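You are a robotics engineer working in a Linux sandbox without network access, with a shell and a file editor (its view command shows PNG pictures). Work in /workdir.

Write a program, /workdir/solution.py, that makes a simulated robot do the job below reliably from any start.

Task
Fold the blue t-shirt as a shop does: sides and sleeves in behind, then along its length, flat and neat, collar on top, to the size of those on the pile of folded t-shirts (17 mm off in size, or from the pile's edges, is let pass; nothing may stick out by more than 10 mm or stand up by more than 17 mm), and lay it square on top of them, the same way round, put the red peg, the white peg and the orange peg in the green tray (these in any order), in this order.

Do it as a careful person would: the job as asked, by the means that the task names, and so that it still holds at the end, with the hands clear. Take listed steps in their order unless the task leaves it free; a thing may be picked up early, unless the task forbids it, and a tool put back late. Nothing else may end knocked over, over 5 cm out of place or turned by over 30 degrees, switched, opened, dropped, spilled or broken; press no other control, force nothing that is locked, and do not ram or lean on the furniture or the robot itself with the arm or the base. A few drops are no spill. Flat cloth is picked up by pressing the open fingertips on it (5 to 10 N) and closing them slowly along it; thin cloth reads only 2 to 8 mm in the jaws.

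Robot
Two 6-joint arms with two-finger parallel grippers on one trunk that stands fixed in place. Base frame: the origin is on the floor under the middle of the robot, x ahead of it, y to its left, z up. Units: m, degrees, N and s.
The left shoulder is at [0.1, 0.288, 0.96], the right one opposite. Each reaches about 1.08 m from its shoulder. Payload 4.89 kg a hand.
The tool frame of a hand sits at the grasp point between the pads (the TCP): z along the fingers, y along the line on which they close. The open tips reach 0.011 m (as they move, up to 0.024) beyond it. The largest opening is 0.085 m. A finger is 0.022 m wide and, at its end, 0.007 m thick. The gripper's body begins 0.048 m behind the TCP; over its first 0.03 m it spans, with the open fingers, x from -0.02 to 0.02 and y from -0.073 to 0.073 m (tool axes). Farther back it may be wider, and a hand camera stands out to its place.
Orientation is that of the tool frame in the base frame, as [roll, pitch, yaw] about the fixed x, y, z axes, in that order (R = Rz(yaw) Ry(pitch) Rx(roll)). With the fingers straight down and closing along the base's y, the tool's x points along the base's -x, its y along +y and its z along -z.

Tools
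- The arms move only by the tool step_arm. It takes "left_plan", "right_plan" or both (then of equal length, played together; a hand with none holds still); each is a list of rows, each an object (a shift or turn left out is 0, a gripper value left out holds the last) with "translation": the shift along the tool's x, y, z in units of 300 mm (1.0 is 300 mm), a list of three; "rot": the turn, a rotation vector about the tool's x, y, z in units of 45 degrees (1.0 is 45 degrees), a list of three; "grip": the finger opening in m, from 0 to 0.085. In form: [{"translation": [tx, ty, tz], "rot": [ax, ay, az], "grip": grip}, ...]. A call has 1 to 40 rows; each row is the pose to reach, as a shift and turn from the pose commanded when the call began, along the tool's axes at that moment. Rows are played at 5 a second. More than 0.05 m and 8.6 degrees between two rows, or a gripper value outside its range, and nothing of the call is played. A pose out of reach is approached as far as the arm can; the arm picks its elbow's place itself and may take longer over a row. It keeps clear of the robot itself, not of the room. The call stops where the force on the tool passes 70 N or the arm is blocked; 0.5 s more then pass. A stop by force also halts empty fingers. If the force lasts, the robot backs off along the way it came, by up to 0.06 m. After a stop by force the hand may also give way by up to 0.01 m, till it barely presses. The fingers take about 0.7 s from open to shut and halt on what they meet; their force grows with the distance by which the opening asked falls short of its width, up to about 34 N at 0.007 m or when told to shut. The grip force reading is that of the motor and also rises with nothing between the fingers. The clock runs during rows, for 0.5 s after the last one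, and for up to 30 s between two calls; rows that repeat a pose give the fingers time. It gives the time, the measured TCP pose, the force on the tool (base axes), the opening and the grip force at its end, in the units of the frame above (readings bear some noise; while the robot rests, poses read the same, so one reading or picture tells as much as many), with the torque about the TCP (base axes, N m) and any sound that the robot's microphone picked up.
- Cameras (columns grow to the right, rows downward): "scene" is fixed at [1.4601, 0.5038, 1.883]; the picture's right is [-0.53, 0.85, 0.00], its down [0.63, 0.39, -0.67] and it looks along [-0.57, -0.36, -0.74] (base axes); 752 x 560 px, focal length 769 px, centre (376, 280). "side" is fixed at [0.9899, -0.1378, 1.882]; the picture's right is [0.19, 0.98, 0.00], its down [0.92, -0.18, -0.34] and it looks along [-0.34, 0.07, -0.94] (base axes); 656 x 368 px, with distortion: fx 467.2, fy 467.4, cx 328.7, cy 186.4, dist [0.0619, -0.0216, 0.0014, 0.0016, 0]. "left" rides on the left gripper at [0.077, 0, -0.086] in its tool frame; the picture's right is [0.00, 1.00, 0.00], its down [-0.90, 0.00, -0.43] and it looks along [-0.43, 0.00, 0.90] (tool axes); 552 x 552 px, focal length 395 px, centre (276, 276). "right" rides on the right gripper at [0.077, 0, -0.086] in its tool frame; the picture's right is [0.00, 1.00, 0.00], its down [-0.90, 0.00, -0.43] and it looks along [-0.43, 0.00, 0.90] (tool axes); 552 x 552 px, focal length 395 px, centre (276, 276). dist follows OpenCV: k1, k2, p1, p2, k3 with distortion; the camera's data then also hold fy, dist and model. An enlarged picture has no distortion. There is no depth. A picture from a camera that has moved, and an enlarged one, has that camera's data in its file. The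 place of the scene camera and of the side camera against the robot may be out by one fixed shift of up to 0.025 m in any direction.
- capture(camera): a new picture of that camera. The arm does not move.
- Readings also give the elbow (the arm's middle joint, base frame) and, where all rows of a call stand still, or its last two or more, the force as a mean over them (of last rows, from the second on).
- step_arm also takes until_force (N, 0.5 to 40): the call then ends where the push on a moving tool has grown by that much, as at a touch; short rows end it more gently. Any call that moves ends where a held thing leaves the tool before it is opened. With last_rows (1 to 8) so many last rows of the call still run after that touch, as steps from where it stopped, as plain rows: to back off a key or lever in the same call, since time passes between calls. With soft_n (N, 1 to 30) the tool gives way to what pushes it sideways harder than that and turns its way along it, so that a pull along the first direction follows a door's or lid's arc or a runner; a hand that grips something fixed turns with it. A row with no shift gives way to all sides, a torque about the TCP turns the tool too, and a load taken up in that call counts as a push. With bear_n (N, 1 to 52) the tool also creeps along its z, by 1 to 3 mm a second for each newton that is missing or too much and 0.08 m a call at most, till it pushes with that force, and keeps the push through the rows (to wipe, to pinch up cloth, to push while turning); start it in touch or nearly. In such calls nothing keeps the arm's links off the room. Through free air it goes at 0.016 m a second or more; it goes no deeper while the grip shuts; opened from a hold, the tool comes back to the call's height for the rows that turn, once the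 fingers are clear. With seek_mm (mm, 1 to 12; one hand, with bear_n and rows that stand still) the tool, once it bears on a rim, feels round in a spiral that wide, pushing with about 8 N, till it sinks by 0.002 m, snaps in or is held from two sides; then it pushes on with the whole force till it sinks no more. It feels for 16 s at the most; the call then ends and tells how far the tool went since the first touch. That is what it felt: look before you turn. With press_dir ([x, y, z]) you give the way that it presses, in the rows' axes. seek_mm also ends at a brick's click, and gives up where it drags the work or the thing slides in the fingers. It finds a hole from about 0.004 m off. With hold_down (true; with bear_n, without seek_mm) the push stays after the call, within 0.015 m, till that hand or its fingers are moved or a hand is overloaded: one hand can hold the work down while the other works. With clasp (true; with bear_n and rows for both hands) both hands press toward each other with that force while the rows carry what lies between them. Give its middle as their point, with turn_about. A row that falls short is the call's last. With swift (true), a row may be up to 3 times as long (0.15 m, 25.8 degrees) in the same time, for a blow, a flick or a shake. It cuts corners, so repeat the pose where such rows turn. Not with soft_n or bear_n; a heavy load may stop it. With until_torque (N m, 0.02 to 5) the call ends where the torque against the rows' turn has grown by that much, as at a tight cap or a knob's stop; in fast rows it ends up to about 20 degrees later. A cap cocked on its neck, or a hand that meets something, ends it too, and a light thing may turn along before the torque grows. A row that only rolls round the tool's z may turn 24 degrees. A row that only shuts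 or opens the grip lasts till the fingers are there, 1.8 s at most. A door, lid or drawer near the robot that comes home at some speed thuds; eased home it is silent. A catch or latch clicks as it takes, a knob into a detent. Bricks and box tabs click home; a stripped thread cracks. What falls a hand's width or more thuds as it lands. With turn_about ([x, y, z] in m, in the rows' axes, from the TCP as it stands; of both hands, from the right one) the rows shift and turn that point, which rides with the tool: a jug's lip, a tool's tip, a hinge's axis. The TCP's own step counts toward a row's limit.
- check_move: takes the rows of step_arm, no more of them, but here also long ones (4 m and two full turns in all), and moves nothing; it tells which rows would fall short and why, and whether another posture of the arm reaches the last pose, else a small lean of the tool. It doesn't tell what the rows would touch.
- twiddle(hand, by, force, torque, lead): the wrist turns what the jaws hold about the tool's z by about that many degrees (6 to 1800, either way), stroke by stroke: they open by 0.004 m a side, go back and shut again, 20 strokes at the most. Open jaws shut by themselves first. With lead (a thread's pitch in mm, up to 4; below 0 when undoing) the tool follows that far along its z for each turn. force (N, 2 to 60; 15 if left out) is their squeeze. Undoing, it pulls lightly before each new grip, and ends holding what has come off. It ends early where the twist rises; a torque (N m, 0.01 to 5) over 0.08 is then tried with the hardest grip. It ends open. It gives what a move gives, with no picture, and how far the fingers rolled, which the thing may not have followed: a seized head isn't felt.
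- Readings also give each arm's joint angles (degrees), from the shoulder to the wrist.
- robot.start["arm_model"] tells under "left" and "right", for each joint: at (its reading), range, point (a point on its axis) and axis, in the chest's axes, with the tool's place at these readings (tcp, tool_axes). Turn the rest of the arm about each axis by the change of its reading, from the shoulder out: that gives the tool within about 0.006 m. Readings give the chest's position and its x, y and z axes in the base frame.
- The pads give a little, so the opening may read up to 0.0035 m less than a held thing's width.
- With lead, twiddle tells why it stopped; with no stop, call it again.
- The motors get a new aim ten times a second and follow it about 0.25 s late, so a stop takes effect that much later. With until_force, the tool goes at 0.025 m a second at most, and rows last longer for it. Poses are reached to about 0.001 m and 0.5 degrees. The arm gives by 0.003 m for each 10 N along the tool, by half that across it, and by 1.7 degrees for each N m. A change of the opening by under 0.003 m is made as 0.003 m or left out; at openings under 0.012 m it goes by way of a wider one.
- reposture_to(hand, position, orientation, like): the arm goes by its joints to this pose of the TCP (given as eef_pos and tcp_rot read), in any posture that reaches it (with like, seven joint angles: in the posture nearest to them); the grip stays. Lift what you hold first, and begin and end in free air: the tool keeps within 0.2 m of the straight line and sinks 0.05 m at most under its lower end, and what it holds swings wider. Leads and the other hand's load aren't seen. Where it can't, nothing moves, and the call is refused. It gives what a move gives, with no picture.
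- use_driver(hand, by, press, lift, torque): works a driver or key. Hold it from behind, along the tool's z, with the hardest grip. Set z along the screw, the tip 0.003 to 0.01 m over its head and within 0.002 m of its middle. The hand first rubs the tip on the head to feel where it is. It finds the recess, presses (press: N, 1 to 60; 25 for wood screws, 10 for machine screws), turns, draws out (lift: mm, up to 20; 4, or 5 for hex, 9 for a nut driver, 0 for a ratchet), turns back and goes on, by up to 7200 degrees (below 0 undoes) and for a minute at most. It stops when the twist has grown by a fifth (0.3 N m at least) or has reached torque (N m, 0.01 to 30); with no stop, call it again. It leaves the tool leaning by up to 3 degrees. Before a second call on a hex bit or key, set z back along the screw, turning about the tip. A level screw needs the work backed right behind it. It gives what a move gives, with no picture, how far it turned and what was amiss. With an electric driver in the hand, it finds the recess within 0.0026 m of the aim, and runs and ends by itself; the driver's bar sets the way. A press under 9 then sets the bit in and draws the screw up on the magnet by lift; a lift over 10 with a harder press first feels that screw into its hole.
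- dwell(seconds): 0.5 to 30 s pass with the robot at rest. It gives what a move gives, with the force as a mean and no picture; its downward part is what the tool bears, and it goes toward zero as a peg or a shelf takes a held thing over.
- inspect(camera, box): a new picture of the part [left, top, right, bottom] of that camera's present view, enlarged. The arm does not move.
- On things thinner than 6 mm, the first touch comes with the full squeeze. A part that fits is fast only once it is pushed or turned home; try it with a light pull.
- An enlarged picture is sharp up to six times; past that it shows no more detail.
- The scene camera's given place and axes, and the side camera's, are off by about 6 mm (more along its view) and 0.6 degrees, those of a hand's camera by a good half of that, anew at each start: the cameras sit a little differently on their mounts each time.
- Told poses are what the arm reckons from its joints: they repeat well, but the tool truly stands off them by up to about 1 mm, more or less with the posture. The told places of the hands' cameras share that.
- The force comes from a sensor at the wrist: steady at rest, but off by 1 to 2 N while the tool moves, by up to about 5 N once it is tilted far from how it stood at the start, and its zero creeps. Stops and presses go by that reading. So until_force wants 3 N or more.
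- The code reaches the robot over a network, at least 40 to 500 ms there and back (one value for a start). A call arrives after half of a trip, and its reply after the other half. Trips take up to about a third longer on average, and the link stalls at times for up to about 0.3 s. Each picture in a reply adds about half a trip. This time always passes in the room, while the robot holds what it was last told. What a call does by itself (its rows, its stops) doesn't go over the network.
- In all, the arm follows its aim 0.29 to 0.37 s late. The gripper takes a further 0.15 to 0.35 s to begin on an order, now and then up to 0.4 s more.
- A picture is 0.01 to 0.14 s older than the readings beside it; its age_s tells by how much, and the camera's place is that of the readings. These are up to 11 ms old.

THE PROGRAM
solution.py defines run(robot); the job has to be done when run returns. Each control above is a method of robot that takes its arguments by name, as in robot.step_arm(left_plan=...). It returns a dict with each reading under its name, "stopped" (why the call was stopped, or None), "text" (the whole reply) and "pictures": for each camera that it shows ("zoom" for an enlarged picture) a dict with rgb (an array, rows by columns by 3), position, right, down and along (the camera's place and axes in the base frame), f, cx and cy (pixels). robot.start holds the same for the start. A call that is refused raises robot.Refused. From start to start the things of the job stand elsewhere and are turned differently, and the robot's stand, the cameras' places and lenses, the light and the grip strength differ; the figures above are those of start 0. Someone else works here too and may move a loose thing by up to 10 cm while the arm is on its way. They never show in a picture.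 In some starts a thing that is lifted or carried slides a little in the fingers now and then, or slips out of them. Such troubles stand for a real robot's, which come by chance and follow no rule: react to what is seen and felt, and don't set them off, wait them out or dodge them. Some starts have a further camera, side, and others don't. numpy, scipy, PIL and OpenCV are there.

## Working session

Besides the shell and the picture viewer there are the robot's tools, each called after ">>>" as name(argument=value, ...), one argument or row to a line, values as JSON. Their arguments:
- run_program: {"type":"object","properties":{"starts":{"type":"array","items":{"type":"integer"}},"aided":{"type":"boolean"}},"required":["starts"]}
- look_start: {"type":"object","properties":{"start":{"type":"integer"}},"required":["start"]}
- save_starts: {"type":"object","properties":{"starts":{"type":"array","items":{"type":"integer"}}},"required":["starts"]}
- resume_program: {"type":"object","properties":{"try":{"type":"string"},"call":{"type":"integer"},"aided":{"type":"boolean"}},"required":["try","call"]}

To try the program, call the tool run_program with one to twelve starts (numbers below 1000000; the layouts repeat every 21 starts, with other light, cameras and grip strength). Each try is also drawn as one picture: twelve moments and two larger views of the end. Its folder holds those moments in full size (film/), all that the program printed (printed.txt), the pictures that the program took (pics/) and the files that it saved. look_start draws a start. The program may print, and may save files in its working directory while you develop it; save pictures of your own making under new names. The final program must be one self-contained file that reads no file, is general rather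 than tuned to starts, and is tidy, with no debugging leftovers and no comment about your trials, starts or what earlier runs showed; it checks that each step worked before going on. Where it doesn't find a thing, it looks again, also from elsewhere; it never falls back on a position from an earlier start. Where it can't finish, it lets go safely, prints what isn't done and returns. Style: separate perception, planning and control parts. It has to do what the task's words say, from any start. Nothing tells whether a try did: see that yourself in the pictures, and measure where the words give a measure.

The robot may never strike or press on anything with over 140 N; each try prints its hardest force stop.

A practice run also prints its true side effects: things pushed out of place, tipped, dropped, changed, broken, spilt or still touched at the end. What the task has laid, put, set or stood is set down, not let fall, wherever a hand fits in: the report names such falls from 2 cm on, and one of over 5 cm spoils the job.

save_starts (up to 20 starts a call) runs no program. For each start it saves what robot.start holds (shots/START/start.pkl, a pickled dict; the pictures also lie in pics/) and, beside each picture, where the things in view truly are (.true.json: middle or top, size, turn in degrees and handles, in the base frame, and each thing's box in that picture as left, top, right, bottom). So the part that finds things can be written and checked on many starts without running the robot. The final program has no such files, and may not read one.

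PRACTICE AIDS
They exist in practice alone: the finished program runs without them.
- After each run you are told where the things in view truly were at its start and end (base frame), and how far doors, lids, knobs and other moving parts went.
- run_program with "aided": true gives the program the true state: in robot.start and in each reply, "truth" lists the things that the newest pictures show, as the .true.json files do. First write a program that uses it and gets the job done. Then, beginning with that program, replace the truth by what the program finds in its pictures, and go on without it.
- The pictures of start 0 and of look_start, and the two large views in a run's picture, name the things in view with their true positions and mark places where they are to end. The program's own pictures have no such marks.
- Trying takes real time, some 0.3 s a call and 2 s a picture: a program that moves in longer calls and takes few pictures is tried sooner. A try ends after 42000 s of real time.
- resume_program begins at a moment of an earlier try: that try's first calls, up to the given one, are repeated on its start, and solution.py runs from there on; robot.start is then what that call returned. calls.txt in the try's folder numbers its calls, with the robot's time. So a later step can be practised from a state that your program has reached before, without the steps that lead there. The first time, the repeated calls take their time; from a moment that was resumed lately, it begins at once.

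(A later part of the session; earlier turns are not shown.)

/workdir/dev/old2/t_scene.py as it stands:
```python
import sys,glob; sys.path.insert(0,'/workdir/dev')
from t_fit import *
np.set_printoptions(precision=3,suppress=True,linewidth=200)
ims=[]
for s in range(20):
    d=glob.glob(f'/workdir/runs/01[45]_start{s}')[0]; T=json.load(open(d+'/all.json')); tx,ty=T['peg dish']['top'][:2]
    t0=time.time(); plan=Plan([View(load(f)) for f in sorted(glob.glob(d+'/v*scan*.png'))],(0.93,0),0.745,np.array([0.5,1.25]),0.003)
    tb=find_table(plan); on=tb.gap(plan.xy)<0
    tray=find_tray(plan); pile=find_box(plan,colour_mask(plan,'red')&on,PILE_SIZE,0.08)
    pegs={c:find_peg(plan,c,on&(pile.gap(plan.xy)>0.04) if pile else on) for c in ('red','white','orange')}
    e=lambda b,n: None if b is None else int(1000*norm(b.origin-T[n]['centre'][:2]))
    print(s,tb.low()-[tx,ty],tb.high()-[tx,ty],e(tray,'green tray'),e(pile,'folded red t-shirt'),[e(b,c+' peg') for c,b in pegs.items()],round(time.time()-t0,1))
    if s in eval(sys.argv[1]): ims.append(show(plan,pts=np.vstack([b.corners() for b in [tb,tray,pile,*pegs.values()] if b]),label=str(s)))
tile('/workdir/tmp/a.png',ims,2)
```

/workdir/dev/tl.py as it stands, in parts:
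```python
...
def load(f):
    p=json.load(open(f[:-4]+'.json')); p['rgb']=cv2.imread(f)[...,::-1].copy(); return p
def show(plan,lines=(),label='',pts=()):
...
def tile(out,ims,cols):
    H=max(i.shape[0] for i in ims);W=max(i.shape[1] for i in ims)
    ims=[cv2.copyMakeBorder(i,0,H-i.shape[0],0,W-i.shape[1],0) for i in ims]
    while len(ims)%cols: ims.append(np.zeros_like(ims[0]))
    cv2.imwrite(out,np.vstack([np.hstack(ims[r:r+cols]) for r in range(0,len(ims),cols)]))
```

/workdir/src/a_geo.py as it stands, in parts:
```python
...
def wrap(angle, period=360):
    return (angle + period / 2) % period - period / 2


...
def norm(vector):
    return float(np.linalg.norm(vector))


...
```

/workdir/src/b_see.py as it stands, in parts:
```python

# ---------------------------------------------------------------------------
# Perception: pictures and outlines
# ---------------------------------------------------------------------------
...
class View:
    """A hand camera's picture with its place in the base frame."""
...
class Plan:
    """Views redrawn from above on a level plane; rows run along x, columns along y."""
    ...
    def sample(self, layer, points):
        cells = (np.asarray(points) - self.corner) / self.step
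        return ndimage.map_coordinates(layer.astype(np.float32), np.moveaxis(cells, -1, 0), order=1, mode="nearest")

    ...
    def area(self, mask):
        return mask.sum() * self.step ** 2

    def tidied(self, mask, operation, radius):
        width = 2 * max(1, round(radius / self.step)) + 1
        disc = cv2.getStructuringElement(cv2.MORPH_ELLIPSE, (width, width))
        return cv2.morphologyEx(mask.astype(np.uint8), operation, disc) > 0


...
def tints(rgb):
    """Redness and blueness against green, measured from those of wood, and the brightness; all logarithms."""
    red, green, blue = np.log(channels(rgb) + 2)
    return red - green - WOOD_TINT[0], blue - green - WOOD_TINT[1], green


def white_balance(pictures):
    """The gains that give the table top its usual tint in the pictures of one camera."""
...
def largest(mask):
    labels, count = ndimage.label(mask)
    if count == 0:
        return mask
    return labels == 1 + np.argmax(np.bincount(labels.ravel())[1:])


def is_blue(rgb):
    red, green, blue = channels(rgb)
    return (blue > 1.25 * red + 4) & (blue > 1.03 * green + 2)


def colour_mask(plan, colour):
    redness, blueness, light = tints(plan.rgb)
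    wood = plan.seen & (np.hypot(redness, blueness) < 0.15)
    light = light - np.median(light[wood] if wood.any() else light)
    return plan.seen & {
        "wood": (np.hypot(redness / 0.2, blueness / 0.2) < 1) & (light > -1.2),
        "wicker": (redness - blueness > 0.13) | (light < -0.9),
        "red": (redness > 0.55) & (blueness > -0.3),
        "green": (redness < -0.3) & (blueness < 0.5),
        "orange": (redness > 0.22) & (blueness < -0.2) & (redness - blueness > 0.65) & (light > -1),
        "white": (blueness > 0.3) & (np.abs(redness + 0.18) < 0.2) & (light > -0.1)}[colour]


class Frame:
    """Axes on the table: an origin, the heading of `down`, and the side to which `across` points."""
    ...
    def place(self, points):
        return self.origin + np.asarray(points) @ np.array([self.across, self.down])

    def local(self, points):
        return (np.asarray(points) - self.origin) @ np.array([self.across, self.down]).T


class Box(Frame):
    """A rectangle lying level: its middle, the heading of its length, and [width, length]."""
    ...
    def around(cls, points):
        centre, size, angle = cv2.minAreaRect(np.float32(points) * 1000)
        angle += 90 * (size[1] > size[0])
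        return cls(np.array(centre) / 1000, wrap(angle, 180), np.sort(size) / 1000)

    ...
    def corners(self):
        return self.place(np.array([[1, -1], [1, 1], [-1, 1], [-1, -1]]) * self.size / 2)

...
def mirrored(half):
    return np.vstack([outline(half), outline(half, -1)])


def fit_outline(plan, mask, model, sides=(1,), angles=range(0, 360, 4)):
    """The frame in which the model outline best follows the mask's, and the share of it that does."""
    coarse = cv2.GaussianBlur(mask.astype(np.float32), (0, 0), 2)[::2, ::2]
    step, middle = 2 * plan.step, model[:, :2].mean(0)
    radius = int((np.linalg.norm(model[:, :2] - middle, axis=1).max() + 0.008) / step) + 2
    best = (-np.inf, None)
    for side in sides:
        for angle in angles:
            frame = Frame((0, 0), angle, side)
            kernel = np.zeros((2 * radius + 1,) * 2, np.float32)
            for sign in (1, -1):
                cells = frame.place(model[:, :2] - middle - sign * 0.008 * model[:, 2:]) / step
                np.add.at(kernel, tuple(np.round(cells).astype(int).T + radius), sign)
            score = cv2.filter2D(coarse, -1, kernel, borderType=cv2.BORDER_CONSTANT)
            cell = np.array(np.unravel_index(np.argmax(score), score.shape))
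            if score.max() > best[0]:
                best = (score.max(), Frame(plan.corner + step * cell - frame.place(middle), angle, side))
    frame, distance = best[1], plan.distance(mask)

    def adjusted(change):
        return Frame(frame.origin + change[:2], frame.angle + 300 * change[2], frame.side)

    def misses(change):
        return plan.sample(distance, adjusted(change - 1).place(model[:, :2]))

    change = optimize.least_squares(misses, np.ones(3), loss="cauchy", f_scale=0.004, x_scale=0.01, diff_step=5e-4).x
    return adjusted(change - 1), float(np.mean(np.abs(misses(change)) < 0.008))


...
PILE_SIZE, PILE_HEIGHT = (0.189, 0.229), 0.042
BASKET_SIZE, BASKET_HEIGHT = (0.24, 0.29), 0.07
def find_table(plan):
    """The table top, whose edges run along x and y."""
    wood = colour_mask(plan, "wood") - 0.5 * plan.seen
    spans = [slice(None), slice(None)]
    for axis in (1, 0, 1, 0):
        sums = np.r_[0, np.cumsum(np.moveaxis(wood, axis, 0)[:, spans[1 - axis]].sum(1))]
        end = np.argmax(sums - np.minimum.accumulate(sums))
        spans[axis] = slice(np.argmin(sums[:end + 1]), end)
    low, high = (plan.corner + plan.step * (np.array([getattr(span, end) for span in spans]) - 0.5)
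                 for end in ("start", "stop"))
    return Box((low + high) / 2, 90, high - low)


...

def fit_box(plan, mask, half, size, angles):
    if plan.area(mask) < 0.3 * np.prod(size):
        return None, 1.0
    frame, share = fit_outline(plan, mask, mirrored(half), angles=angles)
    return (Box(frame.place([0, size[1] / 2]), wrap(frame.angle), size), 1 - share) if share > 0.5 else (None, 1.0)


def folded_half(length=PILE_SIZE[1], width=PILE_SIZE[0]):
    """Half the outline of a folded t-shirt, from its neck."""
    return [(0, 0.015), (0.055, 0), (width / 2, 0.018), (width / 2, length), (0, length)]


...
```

```bash
cd /workdir; cat > dev/t_pile.py <<'EOF'
exec(open('/workdir/dev/tl.py').read())
ims=[]
for s in (0,1,4,7,13,16):
    d=glob.glob(f'/workdir/runs/01[45]_start{s}')[0]; T=json.load(open(d+'/all.json'))
    G={h:white_balance([load(f) for f in sorted(glob.glob(d+f'/v*scan?{h}.png'))]) for h in 'lr'}
    t=T['folded red t-shirt']; plan=Plan([View(load(glob.glob(d+'/v*pile.png')[0]),G['r'])],t['centre'],0.778,0.17,0.001)
    b=Box(t['centre'],t['yaw']-90,PILE_SIZE); m=ndimage.binary_fill_holes(largest(colour_mask(plan,'red'))); L=b.local(plan.xy[m]); print(s,L.min(0),L.max(0),Box.around(plan.xy[m]).size)
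    ims.append(show(plan,[(plan.xy[m^ndimage.binary_erosion(m)],(255,255,255))],str(s),b.corners()))
for s in (0,1,4,7,13,16):
    d=glob.glob(f'/workdir/runs/01[45]_start{s}')[0]; T=json.load(open(d+'/all.json'))
    G={h:white_balance([load(f) for f in sorted(glob.glob(d+f'/v*scan?{h}.png'))]) for h in 'lr'}
    t=T['wicker basket']; plan=Plan([View(load(glob.glob(d+'/v*basket.png')[0]),G['l'])],t['centre'],0.805,0.25,0.0015)
    b=Box(t['centre'],t['yaw'],BASKET_SIZE)
    mask = plan.tidied((colour_mask(plan, "wicker") | is_blue(plan.rgb)), cv2.MORPH_CLOSE, 0.008)
    m = largest(plan.tidied(ndimage.binary_fill_holes(mask), cv2.MORPH_OPEN, 0.02))
    ims.append(show(plan,[(plan.xy[m^ndimage.binary_erosion(m)],(255,255,255))],str(s),b.corners()))
tile('/workdir/tmp/a.png',ims,4)
EOF
python dev/t_pile.py
```

```text
0 [-0.087 -0.099] [0.094 0.116] [0.18  0.215]
1 [-0.084 -0.102] [0.091 0.111] [0.175 0.213]
4 [-0.088 -0.104] [0.092 0.113] [0.18  0.217]
7 [-0.091 -0.102] [0.088 0.114] [0.179 0.217]
13 [-0.093 -0.106] [0.092 0.115] [0.183 0.221]
16 [-0.092 -0.104] [0.084 0.106] [0.174 0.212]
```

View /workdir/tmp/a.png

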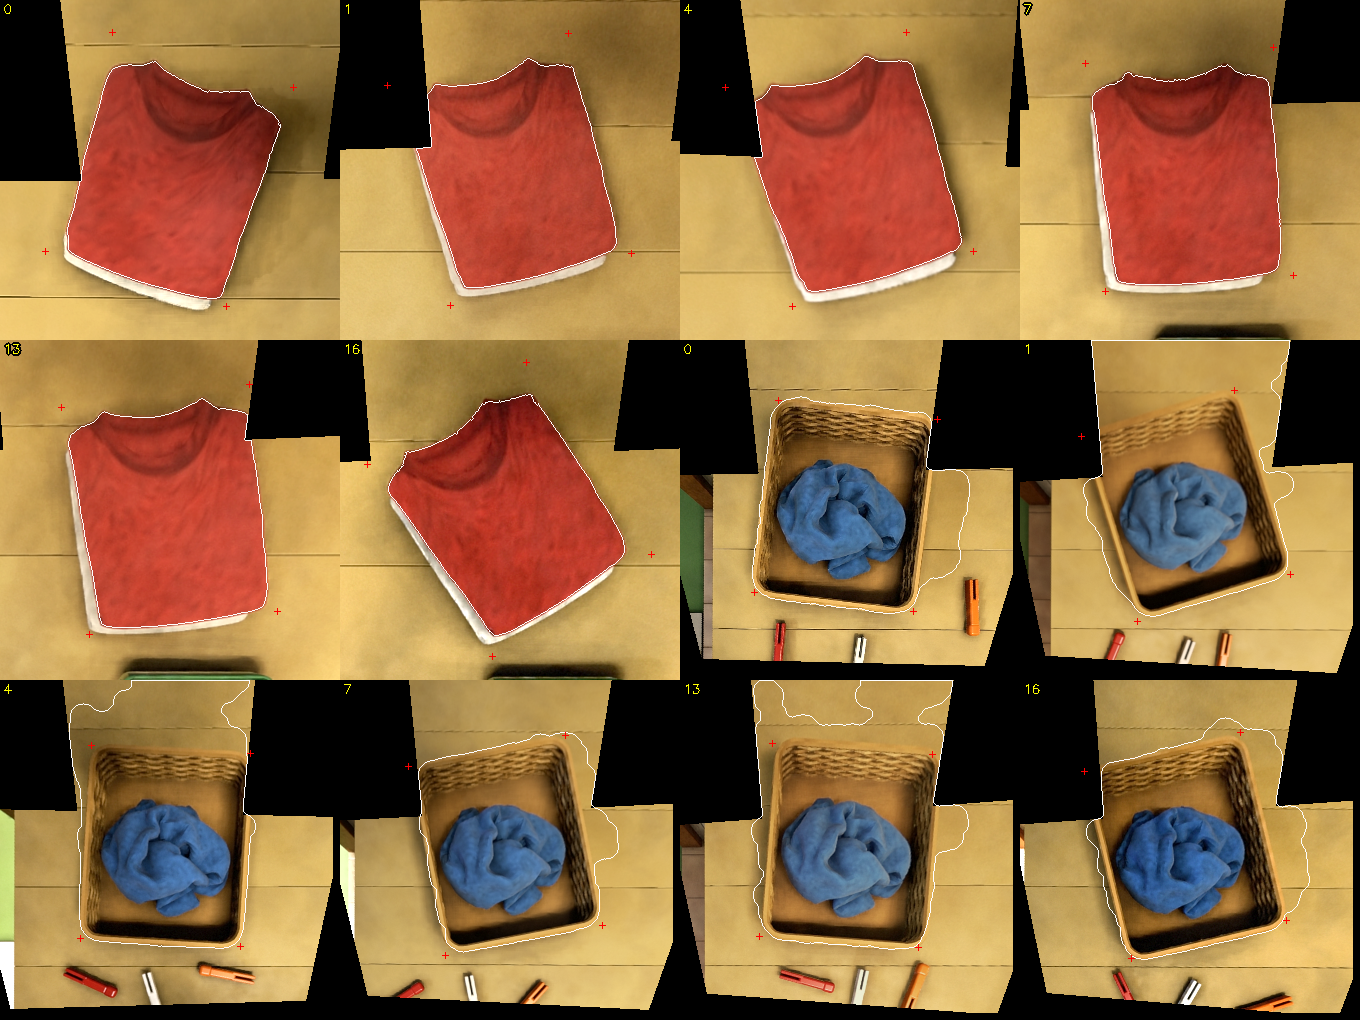

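```bash
cd /workdir; python - <<'EOF'
import re
s=open('src/b_see.py').read()
old=s[s.index('def fit_outline'):s.index('# ---------------------------------------------------------------------------\n# Perception: the table')]
new='''def match_outline(plan, layer, model, sides, angles, margin):
    """The frame in which the layer is most raised just inside the model outline, and by how much."""
    nearest_seen = ndimage.distance_transform_edt(~plan.seen, return_distances=False, return_indices=True)
    coarse = cv2.GaussianBlur(layer.astype(np.float32)[tuple(nearest_seen)], (0, 0), margin / 2 / plan.step)[::2, ::2]
    step, middle = 2 * plan.step, model[:, :2].mean(0)
    radius = int((np.linalg.norm(model[:, :2] - middle, axis=1).max() + margin) / step) + 2
    best = (None, -np.inf)
    for side in sides:
        for angle in angles:
            frame = Frame((0, 0), angle, side)
            kernel = np.zeros((2 * radius + 1,) * 2, np.float32)
            for sign in (1, -1):
                cells = frame.place(model[:, :2] - middle - sign * margin * model[:, 2:]) / step
                np.add.at(kernel, tuple(np.round(cells).astype(int).T + radius), sign / len(model))
            score = cv2.filter2D(coarse, -1, kernel, borderType=cv2.BORDER_REPLICATE)
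            cell = np.array(np.unravel_index(np.argmax(score), score.shape))
            if score.max() > best[1]:
                best = (Frame(plan.corner + step * cell - frame.place(middle), angle, side), score.max())
    return best


def fit_outline(plan, mask, model, sides=(1,), angles=range(0, 360, 4)):
    """The frame in which the model outline best follows the mask's, and the share of it that does."""
    frame, distance = match_outline(plan, mask, model, sides, angles, 0.008)[0], plan.distance(mask)

    def adjusted(change):
        return Frame(frame.origin + change[:2], frame.angle + 300 * change[2], frame.side)

    def misses(change):
        return plan.sample(distance, adjusted(change - 1).place(model[:, :2]))

    change = optimize.least_squares(misses, np.ones(3), loss="cauchy", f_scale=0.004, x_scale=0.01, diff_step=5e-4).x
    return adjusted(change - 1), float(np.mean(np.abs(misses(change)) < 0.008))


'''
s=s.replace(old,new)
s=s[:s.index('def fit_box')]+'''def folded_half(width, length):
    """Half the outline of a folded t-shirt, from its neck."""
    return [(0, 0.013), (0.052, 0), (width / 2, 0.016), (width / 2, length), (0, length)]


def find_pile(plan, allowed):
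    """The top t-shirt of the pile; the box's `down` points away from its collar."""
    mask = ndimage.binary_fill_holes(largest(colour_mask(plan, "red") & allowed))
    if plan.area(mask) < 0.4 * np.prod(PILE_SIZE):
        return None, 1.0
    frame, share = fit_outline(plan, mask, mirrored(folded_half(0.178, 0.216)))
    box = Box(frame.place([0, 0.103]), frame.angle % 360, PILE_SIZE)
    return (box if share > 0.6 else None), 1 - share


def find_basket(plan, allowed):
    """The basket, whose rim is warmer in colour than the table."""
    redness, blueness, _ = tints(plan.rgb)
    width, length = BASKET_SIZE
    half = [(0, 0), (width / 2 - 0.015, 0), (width / 2, 0.015), (width / 2, length - 0.015),
            (width / 2 - 0.015, length), (0, length)]
    warmth = np.clip(redness - blueness, 0, 0.4) * allowed
    frame, contrast = match_outline(plan, warmth, mirrored(half), (1,), range(-90, 90, 2), 0.005)
    return (Box(frame.place([0, length / 2]), frame.angle, BASKET_SIZE) if contrast > 0.06 else None), 1 - contrast
'''
s=s.replace('''        "wicker": (redness - blueness > 0.13) | (light < -0.9),\n''','')
s=s.replace('colour_mask(plan, "wood") - 0.5 * plan.seen','colour_mask(plan, "wood") - 0.35 * plan.seen - 0.05')
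open('src/b_see.py','w').write(s)
EOF
sed -i 's/{m:.1f}/{m:.2f}/' dev/t_scene.py; python dev/t_scene.py "(1,2,14,16)"
```

```text
0 [ 0.06 -0.12] [ 0.1  -0.12] [  -3. -436.   -2.    2.] 4/0/0.03 6/-0/0.05 21/1/0.87 3/2/0.06 4/2/0.05 4/-0/0.03 | 4/-1/0.07 6/1/0.85 2.8
1 [ 0.06 -0.1 ] [ 0.06 -0.04] [   4. -236.    0.   -2.] 4/0/0.15 None 11/1/0.89 5/1/0.13 5/-1/0.05 4/-0/0.22 | 3/-0/0.18 8/1/0.85 2.8
2 [-0.05  0.06] [-0.08  0.13] [-1.  4. -4.  4.] 2/0/0.03 1/1/0.05 910/3/0.90 2/2/0.15 2/1/0.07 2/1/0.08 | 1/1/0.21 4/-1/0.85 2.8
3 [ 0.07 -0.14] [ 0.12 -0.14] [   3. -536.   -2.    1.] 3/0/0.09 4/1/0.06 13/-1/0.86 2/-2/0.11 4/-2/0.05 6/-1/0.07 | 2/2/0.12 10/1/0.82 2.8
4 [0.01 0.07] [0.04 0.02] [-2. -4. -2.  0.] 7/0/0.08 4/2/0.09 16/3/0.87 3/-1/0.13 5/1/0.08 3/-0/0.05 | 3/-0/0.11 1/1/0.83 2.8
5 [ 0.02 -0.05] [-0.   -0.02] [   4. -287.   10.   -1.] 6/0/0.03 7/-2/0.38 14/1/0.89 8/-1/0.03 3/-2/0.19 6/1/0.07 | 4/1/0.07 7/1/0.86 2.8
6 [-0.01 -0.01] [ 0.05 -0.05] [  -2. -287.   -5.    2.] 2/0/0.09 9/-1/0.22 43/-13/0.88 11/-0/0.15 4/1/0.06 7/-1/0.10 | 8/3/0.38 1/1/0.86 2.7
7 [ 0.03 -0.04] [-0.  0.] [  -3. -336.    2.    1.] 2/0/0.03 None 22/-11/0.88 4/-0/0.08 5/-1/0.03 4/-1/0.11 | 1/1/0.04 6/1/0.86 2.5
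8 [-0.09  0.07] [-0.07  0.06] [  -5. -287.   -8.   17.] 5/0/0.08 9/-1/0.20 1219/-3/0.89 8/2/0.05 7/0/0.02 11/-2/0.07 | 6/3/0.20 6/-1/0.88 2.6
9 [0.02 0.01] [-0.06  0.1 ] [-5. -1.  0.  0.] 3/0/0.10 4/-0/0.05 952/7/0.89 10/-1/0.12 10/-2/0.09 11/1/0.08 | 3/-0/0.05 33/-1/0.87 2.6
10 [ 0.07 -0.14] [ 0.02 -0.1 ] [-5. -4. -5.  3.] 2/0/0.09 6/-1/0.20 7/-2/0.85 7/1/0.05 7/-1/0.04 6/0/0.06 | 1/-0/0.12 3/0/0.83 2.7
11 [ 0.04 -0.05] [ 0.01 -0.01] [ -3. -19.   4.   6.] 6/0/0.03 5/2/0.38 204/0/0.89 3/-0/0.04 5/0/0.06 4/0/0.08 | 4/1/0.05 7/0/0.87 2.6
12 [ 0.07 -0.13] [ 0.07 -0.11] [  -2. -236.   -5.    4.] 2/0/0.08 3/-1/0.35 8/2/0.86 5/1/0.09 3/-1/0.05 6/1/0.08 | 3/0/0.12 6/0/0.84 2.8
13 [ 0.04 -0.13] [ 0.   -0.07] [  -5. -187.   12.   -2.] 3/0/0.03 2/1/0.03 10/0/0.85 2/-1/0.04 11/-2/0.07 3/1/0.14 | 1/1/0.02 14/0/0.87 2.6
14 [ 0.01 -0.  ] [ 0.09 -0.02] [   1. -236.    0.    8.] 4/0/0.20 4/1/0.08 898/-4/0.89 6/-1/0.17 3/-1/0.04 5/1/0.08 | 3/2/0.27 10/2/0.87 2.6
15 [ 0.04 -0.04] [0.04 0.02] [-2. -7.  0.  5.] 3/0/0.08 3/-0/0.12 11/0/0.88 3/-0/0.06 3/-1/0.04 4/-0/0.05 | 3/1/0.13 10/0/0.84 2.6
16 [0.02 0.  ] [0.01 0.04] [   4. -187.    0.    6.] 4/0/0.08 14/-178/0.16 772/20/0.90 7/1/0.07 2/-1/0.04 7/0/0.12 | 5/3/0.20 14/0/0.90 2.6
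17 [ 0.11 -0.13] [ 0.09 -0.06] [   1. -487.   -5.    6.] 2/0/0.08 5/2/0.39 928/-9/0.88 4/-0/0.14 2/-1/0.01 2/0/0.10 | None 6/1/0.83 2.6
18 [ 0.01 -0.04] [ 0.03 -0.02] [  -5. -586.   -8.    5.] 2/0/0.03 3/2/0.09 1348/9/0.88 7/-1/0.11 8/-1/0.02 2/-3/0.09 | 4/1/0.20 3/1/0.81 2.6
19 [ 0.07 -0.13] [ 0.1  -0.11] [   4. -187.    4.    0.] 6/0/0.09 4/-2/0.17 14/1/0.88 6/1/0.12 4/1/0.00 9/-1/0.20 | 3/-1/0.12 10/-1/0.86 2.6
```

View /workdir/tmp/a.png

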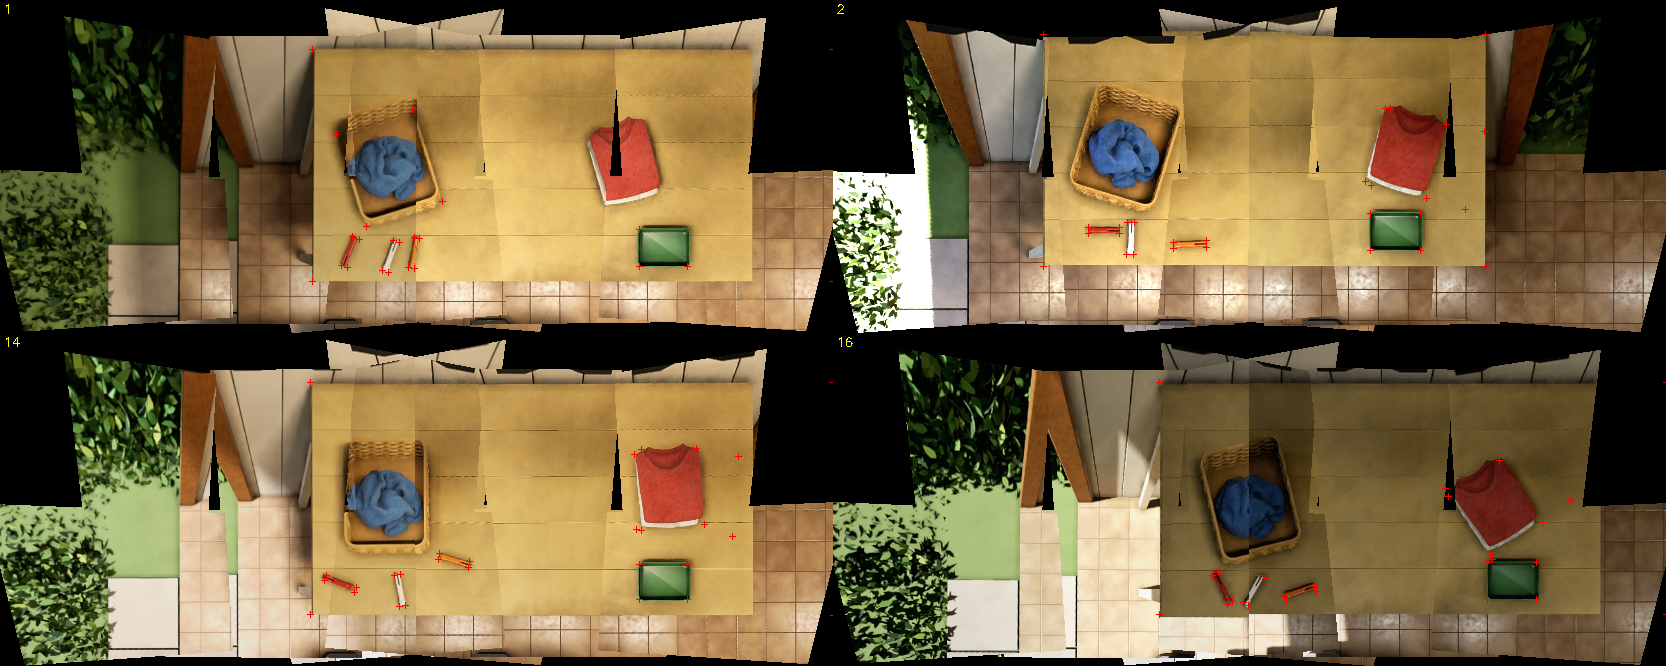

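```bash
cd /workdir; cat > dev/t_basket.py <<'EOF'
exec(open('/workdir/dev/tl.py').read())
width, length = BASKET_SIZE
half = [(0, 0), (width / 2 - 0.015, 0), (width / 2, 0.015), (width / 2, length - 0.015),(width / 2 - 0.015, length), (0, length)]
out={}
for s in range(20):
    d=glob.glob(f'/workdir/runs/01[45]_start{s}')[0]; T=json.load(open(d+'/all.json')); tx,ty=T['peg dish']['top'][:2]
    P={h:[load(f) for f in sorted(glob.glob(d+f'/v*scan?{h}.png'))] for h in 'lr'}; G={h:white_balance(P[h]) for h in P}
    plan=Plan([View(p,G[h]) for h in P for p in P[h]],(0.93,0),0.74,np.array([0.5,1.25]),0.005); r,b,l=tints(plan.rgb); X=plan.xy-[tx,ty]
    fl=plan.seen&(X[...,1]<-0.3)&(X[...,0]<0.15); w=plan.seen&(abs(X[...,1]-0.4)<0.15)&(abs(X[...,0]-0.25)<0.3)
    print(s,'floor',np.median(r[fl]).round(2),np.percentile(b[fl],[5,50]).round(2),'wood',np.percentile(r[w],[2,98]).round(2),np.percentile(b[w],[2,98]).round(2))
    t=T['wicker basket']; plan=Plan([View(load(glob.glob(d+'/v*basket.png')[0]),G['l'])],t['centre'],0.808,0.25,0.002)
    r,b,l=tints(plan.rgb); l0=l-ndimage.gaussian_filter(l,10); tex=ndimage.gaussian_filter(np.abs(l-ndimage.gaussian_filter(l,1.5)),1.5); ll=l-np.median(l[plan.seen])
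    for k,(layer,m) in {'w':(np.clip(r-b,0,0.4),.005),'r':(np.clip(r,0,0.2),.005),'wl':(np.clip(r-b+0.3*np.minimum(ll,0),0,0.3),.005),'wt':(np.clip(r-b,0,0.3)+np.clip(tex*4,0,0.2),.006),'rt':(np.clip(r,0,0.15)+np.clip(tex*3,0,0.15),.006)}.items():
        fr,c=match_outline(plan,layer,mirrored(half),(1,),range(-90,90,2),m); out.setdefault(k,[]).append((norm(fr.place([0,length/2])-t['centre'][:2])*1000,abs(wrap(fr.angle-t['yaw'],180)),c))
for k,v in out.items(): v=np.array(v); print(k,v[:,0].round(),v[:,1].max(),v[:,2].min().round(3))
EOF
python dev/t_basket.py
```

```text
0 floor 0.07 [0.1  0.18] wood [-0.04  0.02] [-0.09  0.08]
1 floor 0.08 [0.1  0.21] wood [-0.05  0.09] [-0.19  0.13]
2 floor 0.12 [-0.04  0.16] wood [-0.06  0.06] [-0.19  0.07]
3 floor 0.09 [0.1  0.17] wood [-0.05  0.05] [-0.13  0.11]
4 floor 0.09 [-0.    0.17] wood [-0.05  0.06] [-0.27  0.1 ]
5 floor 0.06 [0.06 0.2 ] wood [-0.07  0.08] [-0.24  0.1 ]
6 floor 0.08 [0.1 0.2] wood [-0.06  0.04] [-0.1  0.1]
7 floor 0.08 [0.08 0.19] wood [-0.06  0.04] [-0.09  0.09]
8 floor 0.07 [0.05 0.19] wood [-0.04  0.04] [-0.16  0.1 ]
9 floor 0.09 [-0.04  0.16] wood [-0.03  0.08] [-0.45  0.06]
10 floor 0.09 [0.06 0.19] wood [-0.06  0.05] [-0.13  0.09]
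11 floor 0.1 [0.03 0.18] wood [-0.06  0.04] [-0.11  0.08]
12 floor 0.04 [0.1  0.23] wood [-0.04  0.03] [-0.13  0.09]
13 floor 0.06 [0.11 0.22] wood [-0.05  0.08] [-0.18  0.1 ]
14 floor 0.09 [0.06 0.18] wood [-0.05  0.1 ] [-0.18  0.13]
15 floor 0.1 [0.09 0.22] wood [-0.06  0.08] [-0.18  0.13]
16 floor 0.05 [0.08 0.24] wood [-0.03  0.04] [-0.21  0.1 ]
17 floor 0.09 [0.06 0.18] wood [-0.06  0.06] [-0.19  0.13]
18 floor 0.09 [0.07 0.17] wood [-0.06  0.04] [-0.12  0.09]
19 floor 0.09 [0.09 0.2 ] wood [-0.04  0.11] [-0.2   0.12]
w [ 3.  6.  3. 10.  3.  6.  3.  6. 22.  8.  3.  3.  3. 12.  3.  6.  6.  6.  3.  6.] 89.0 0.117
r [ 3.  6.  3. 10.  3.  6.  3.  3.  8.  8.  3.  3.  6. 12.  6. 10.  3.  6.  3.  6.] 1.0 0.068
wl [21.  3.  3.  3.  3.  6.  6.  6. 18. 31.  3. 23.  3. 43.  3.  3. 42.  3.  6. 26.] 90.0 0.085
wt [ 8.  3.  3.  3.  3.  6.  6.  3.  6. 12.  6.  3.  3.  6.  3.  3.  6.  6.  6.  3.] 4.0 0.14
rt [6. 3. 3. 3. 3. 6. 6. 3. 6. 6. 6. 6. 3. 6. 3. 3. 6. 6. 6. 3.] 4.0 0.109
```

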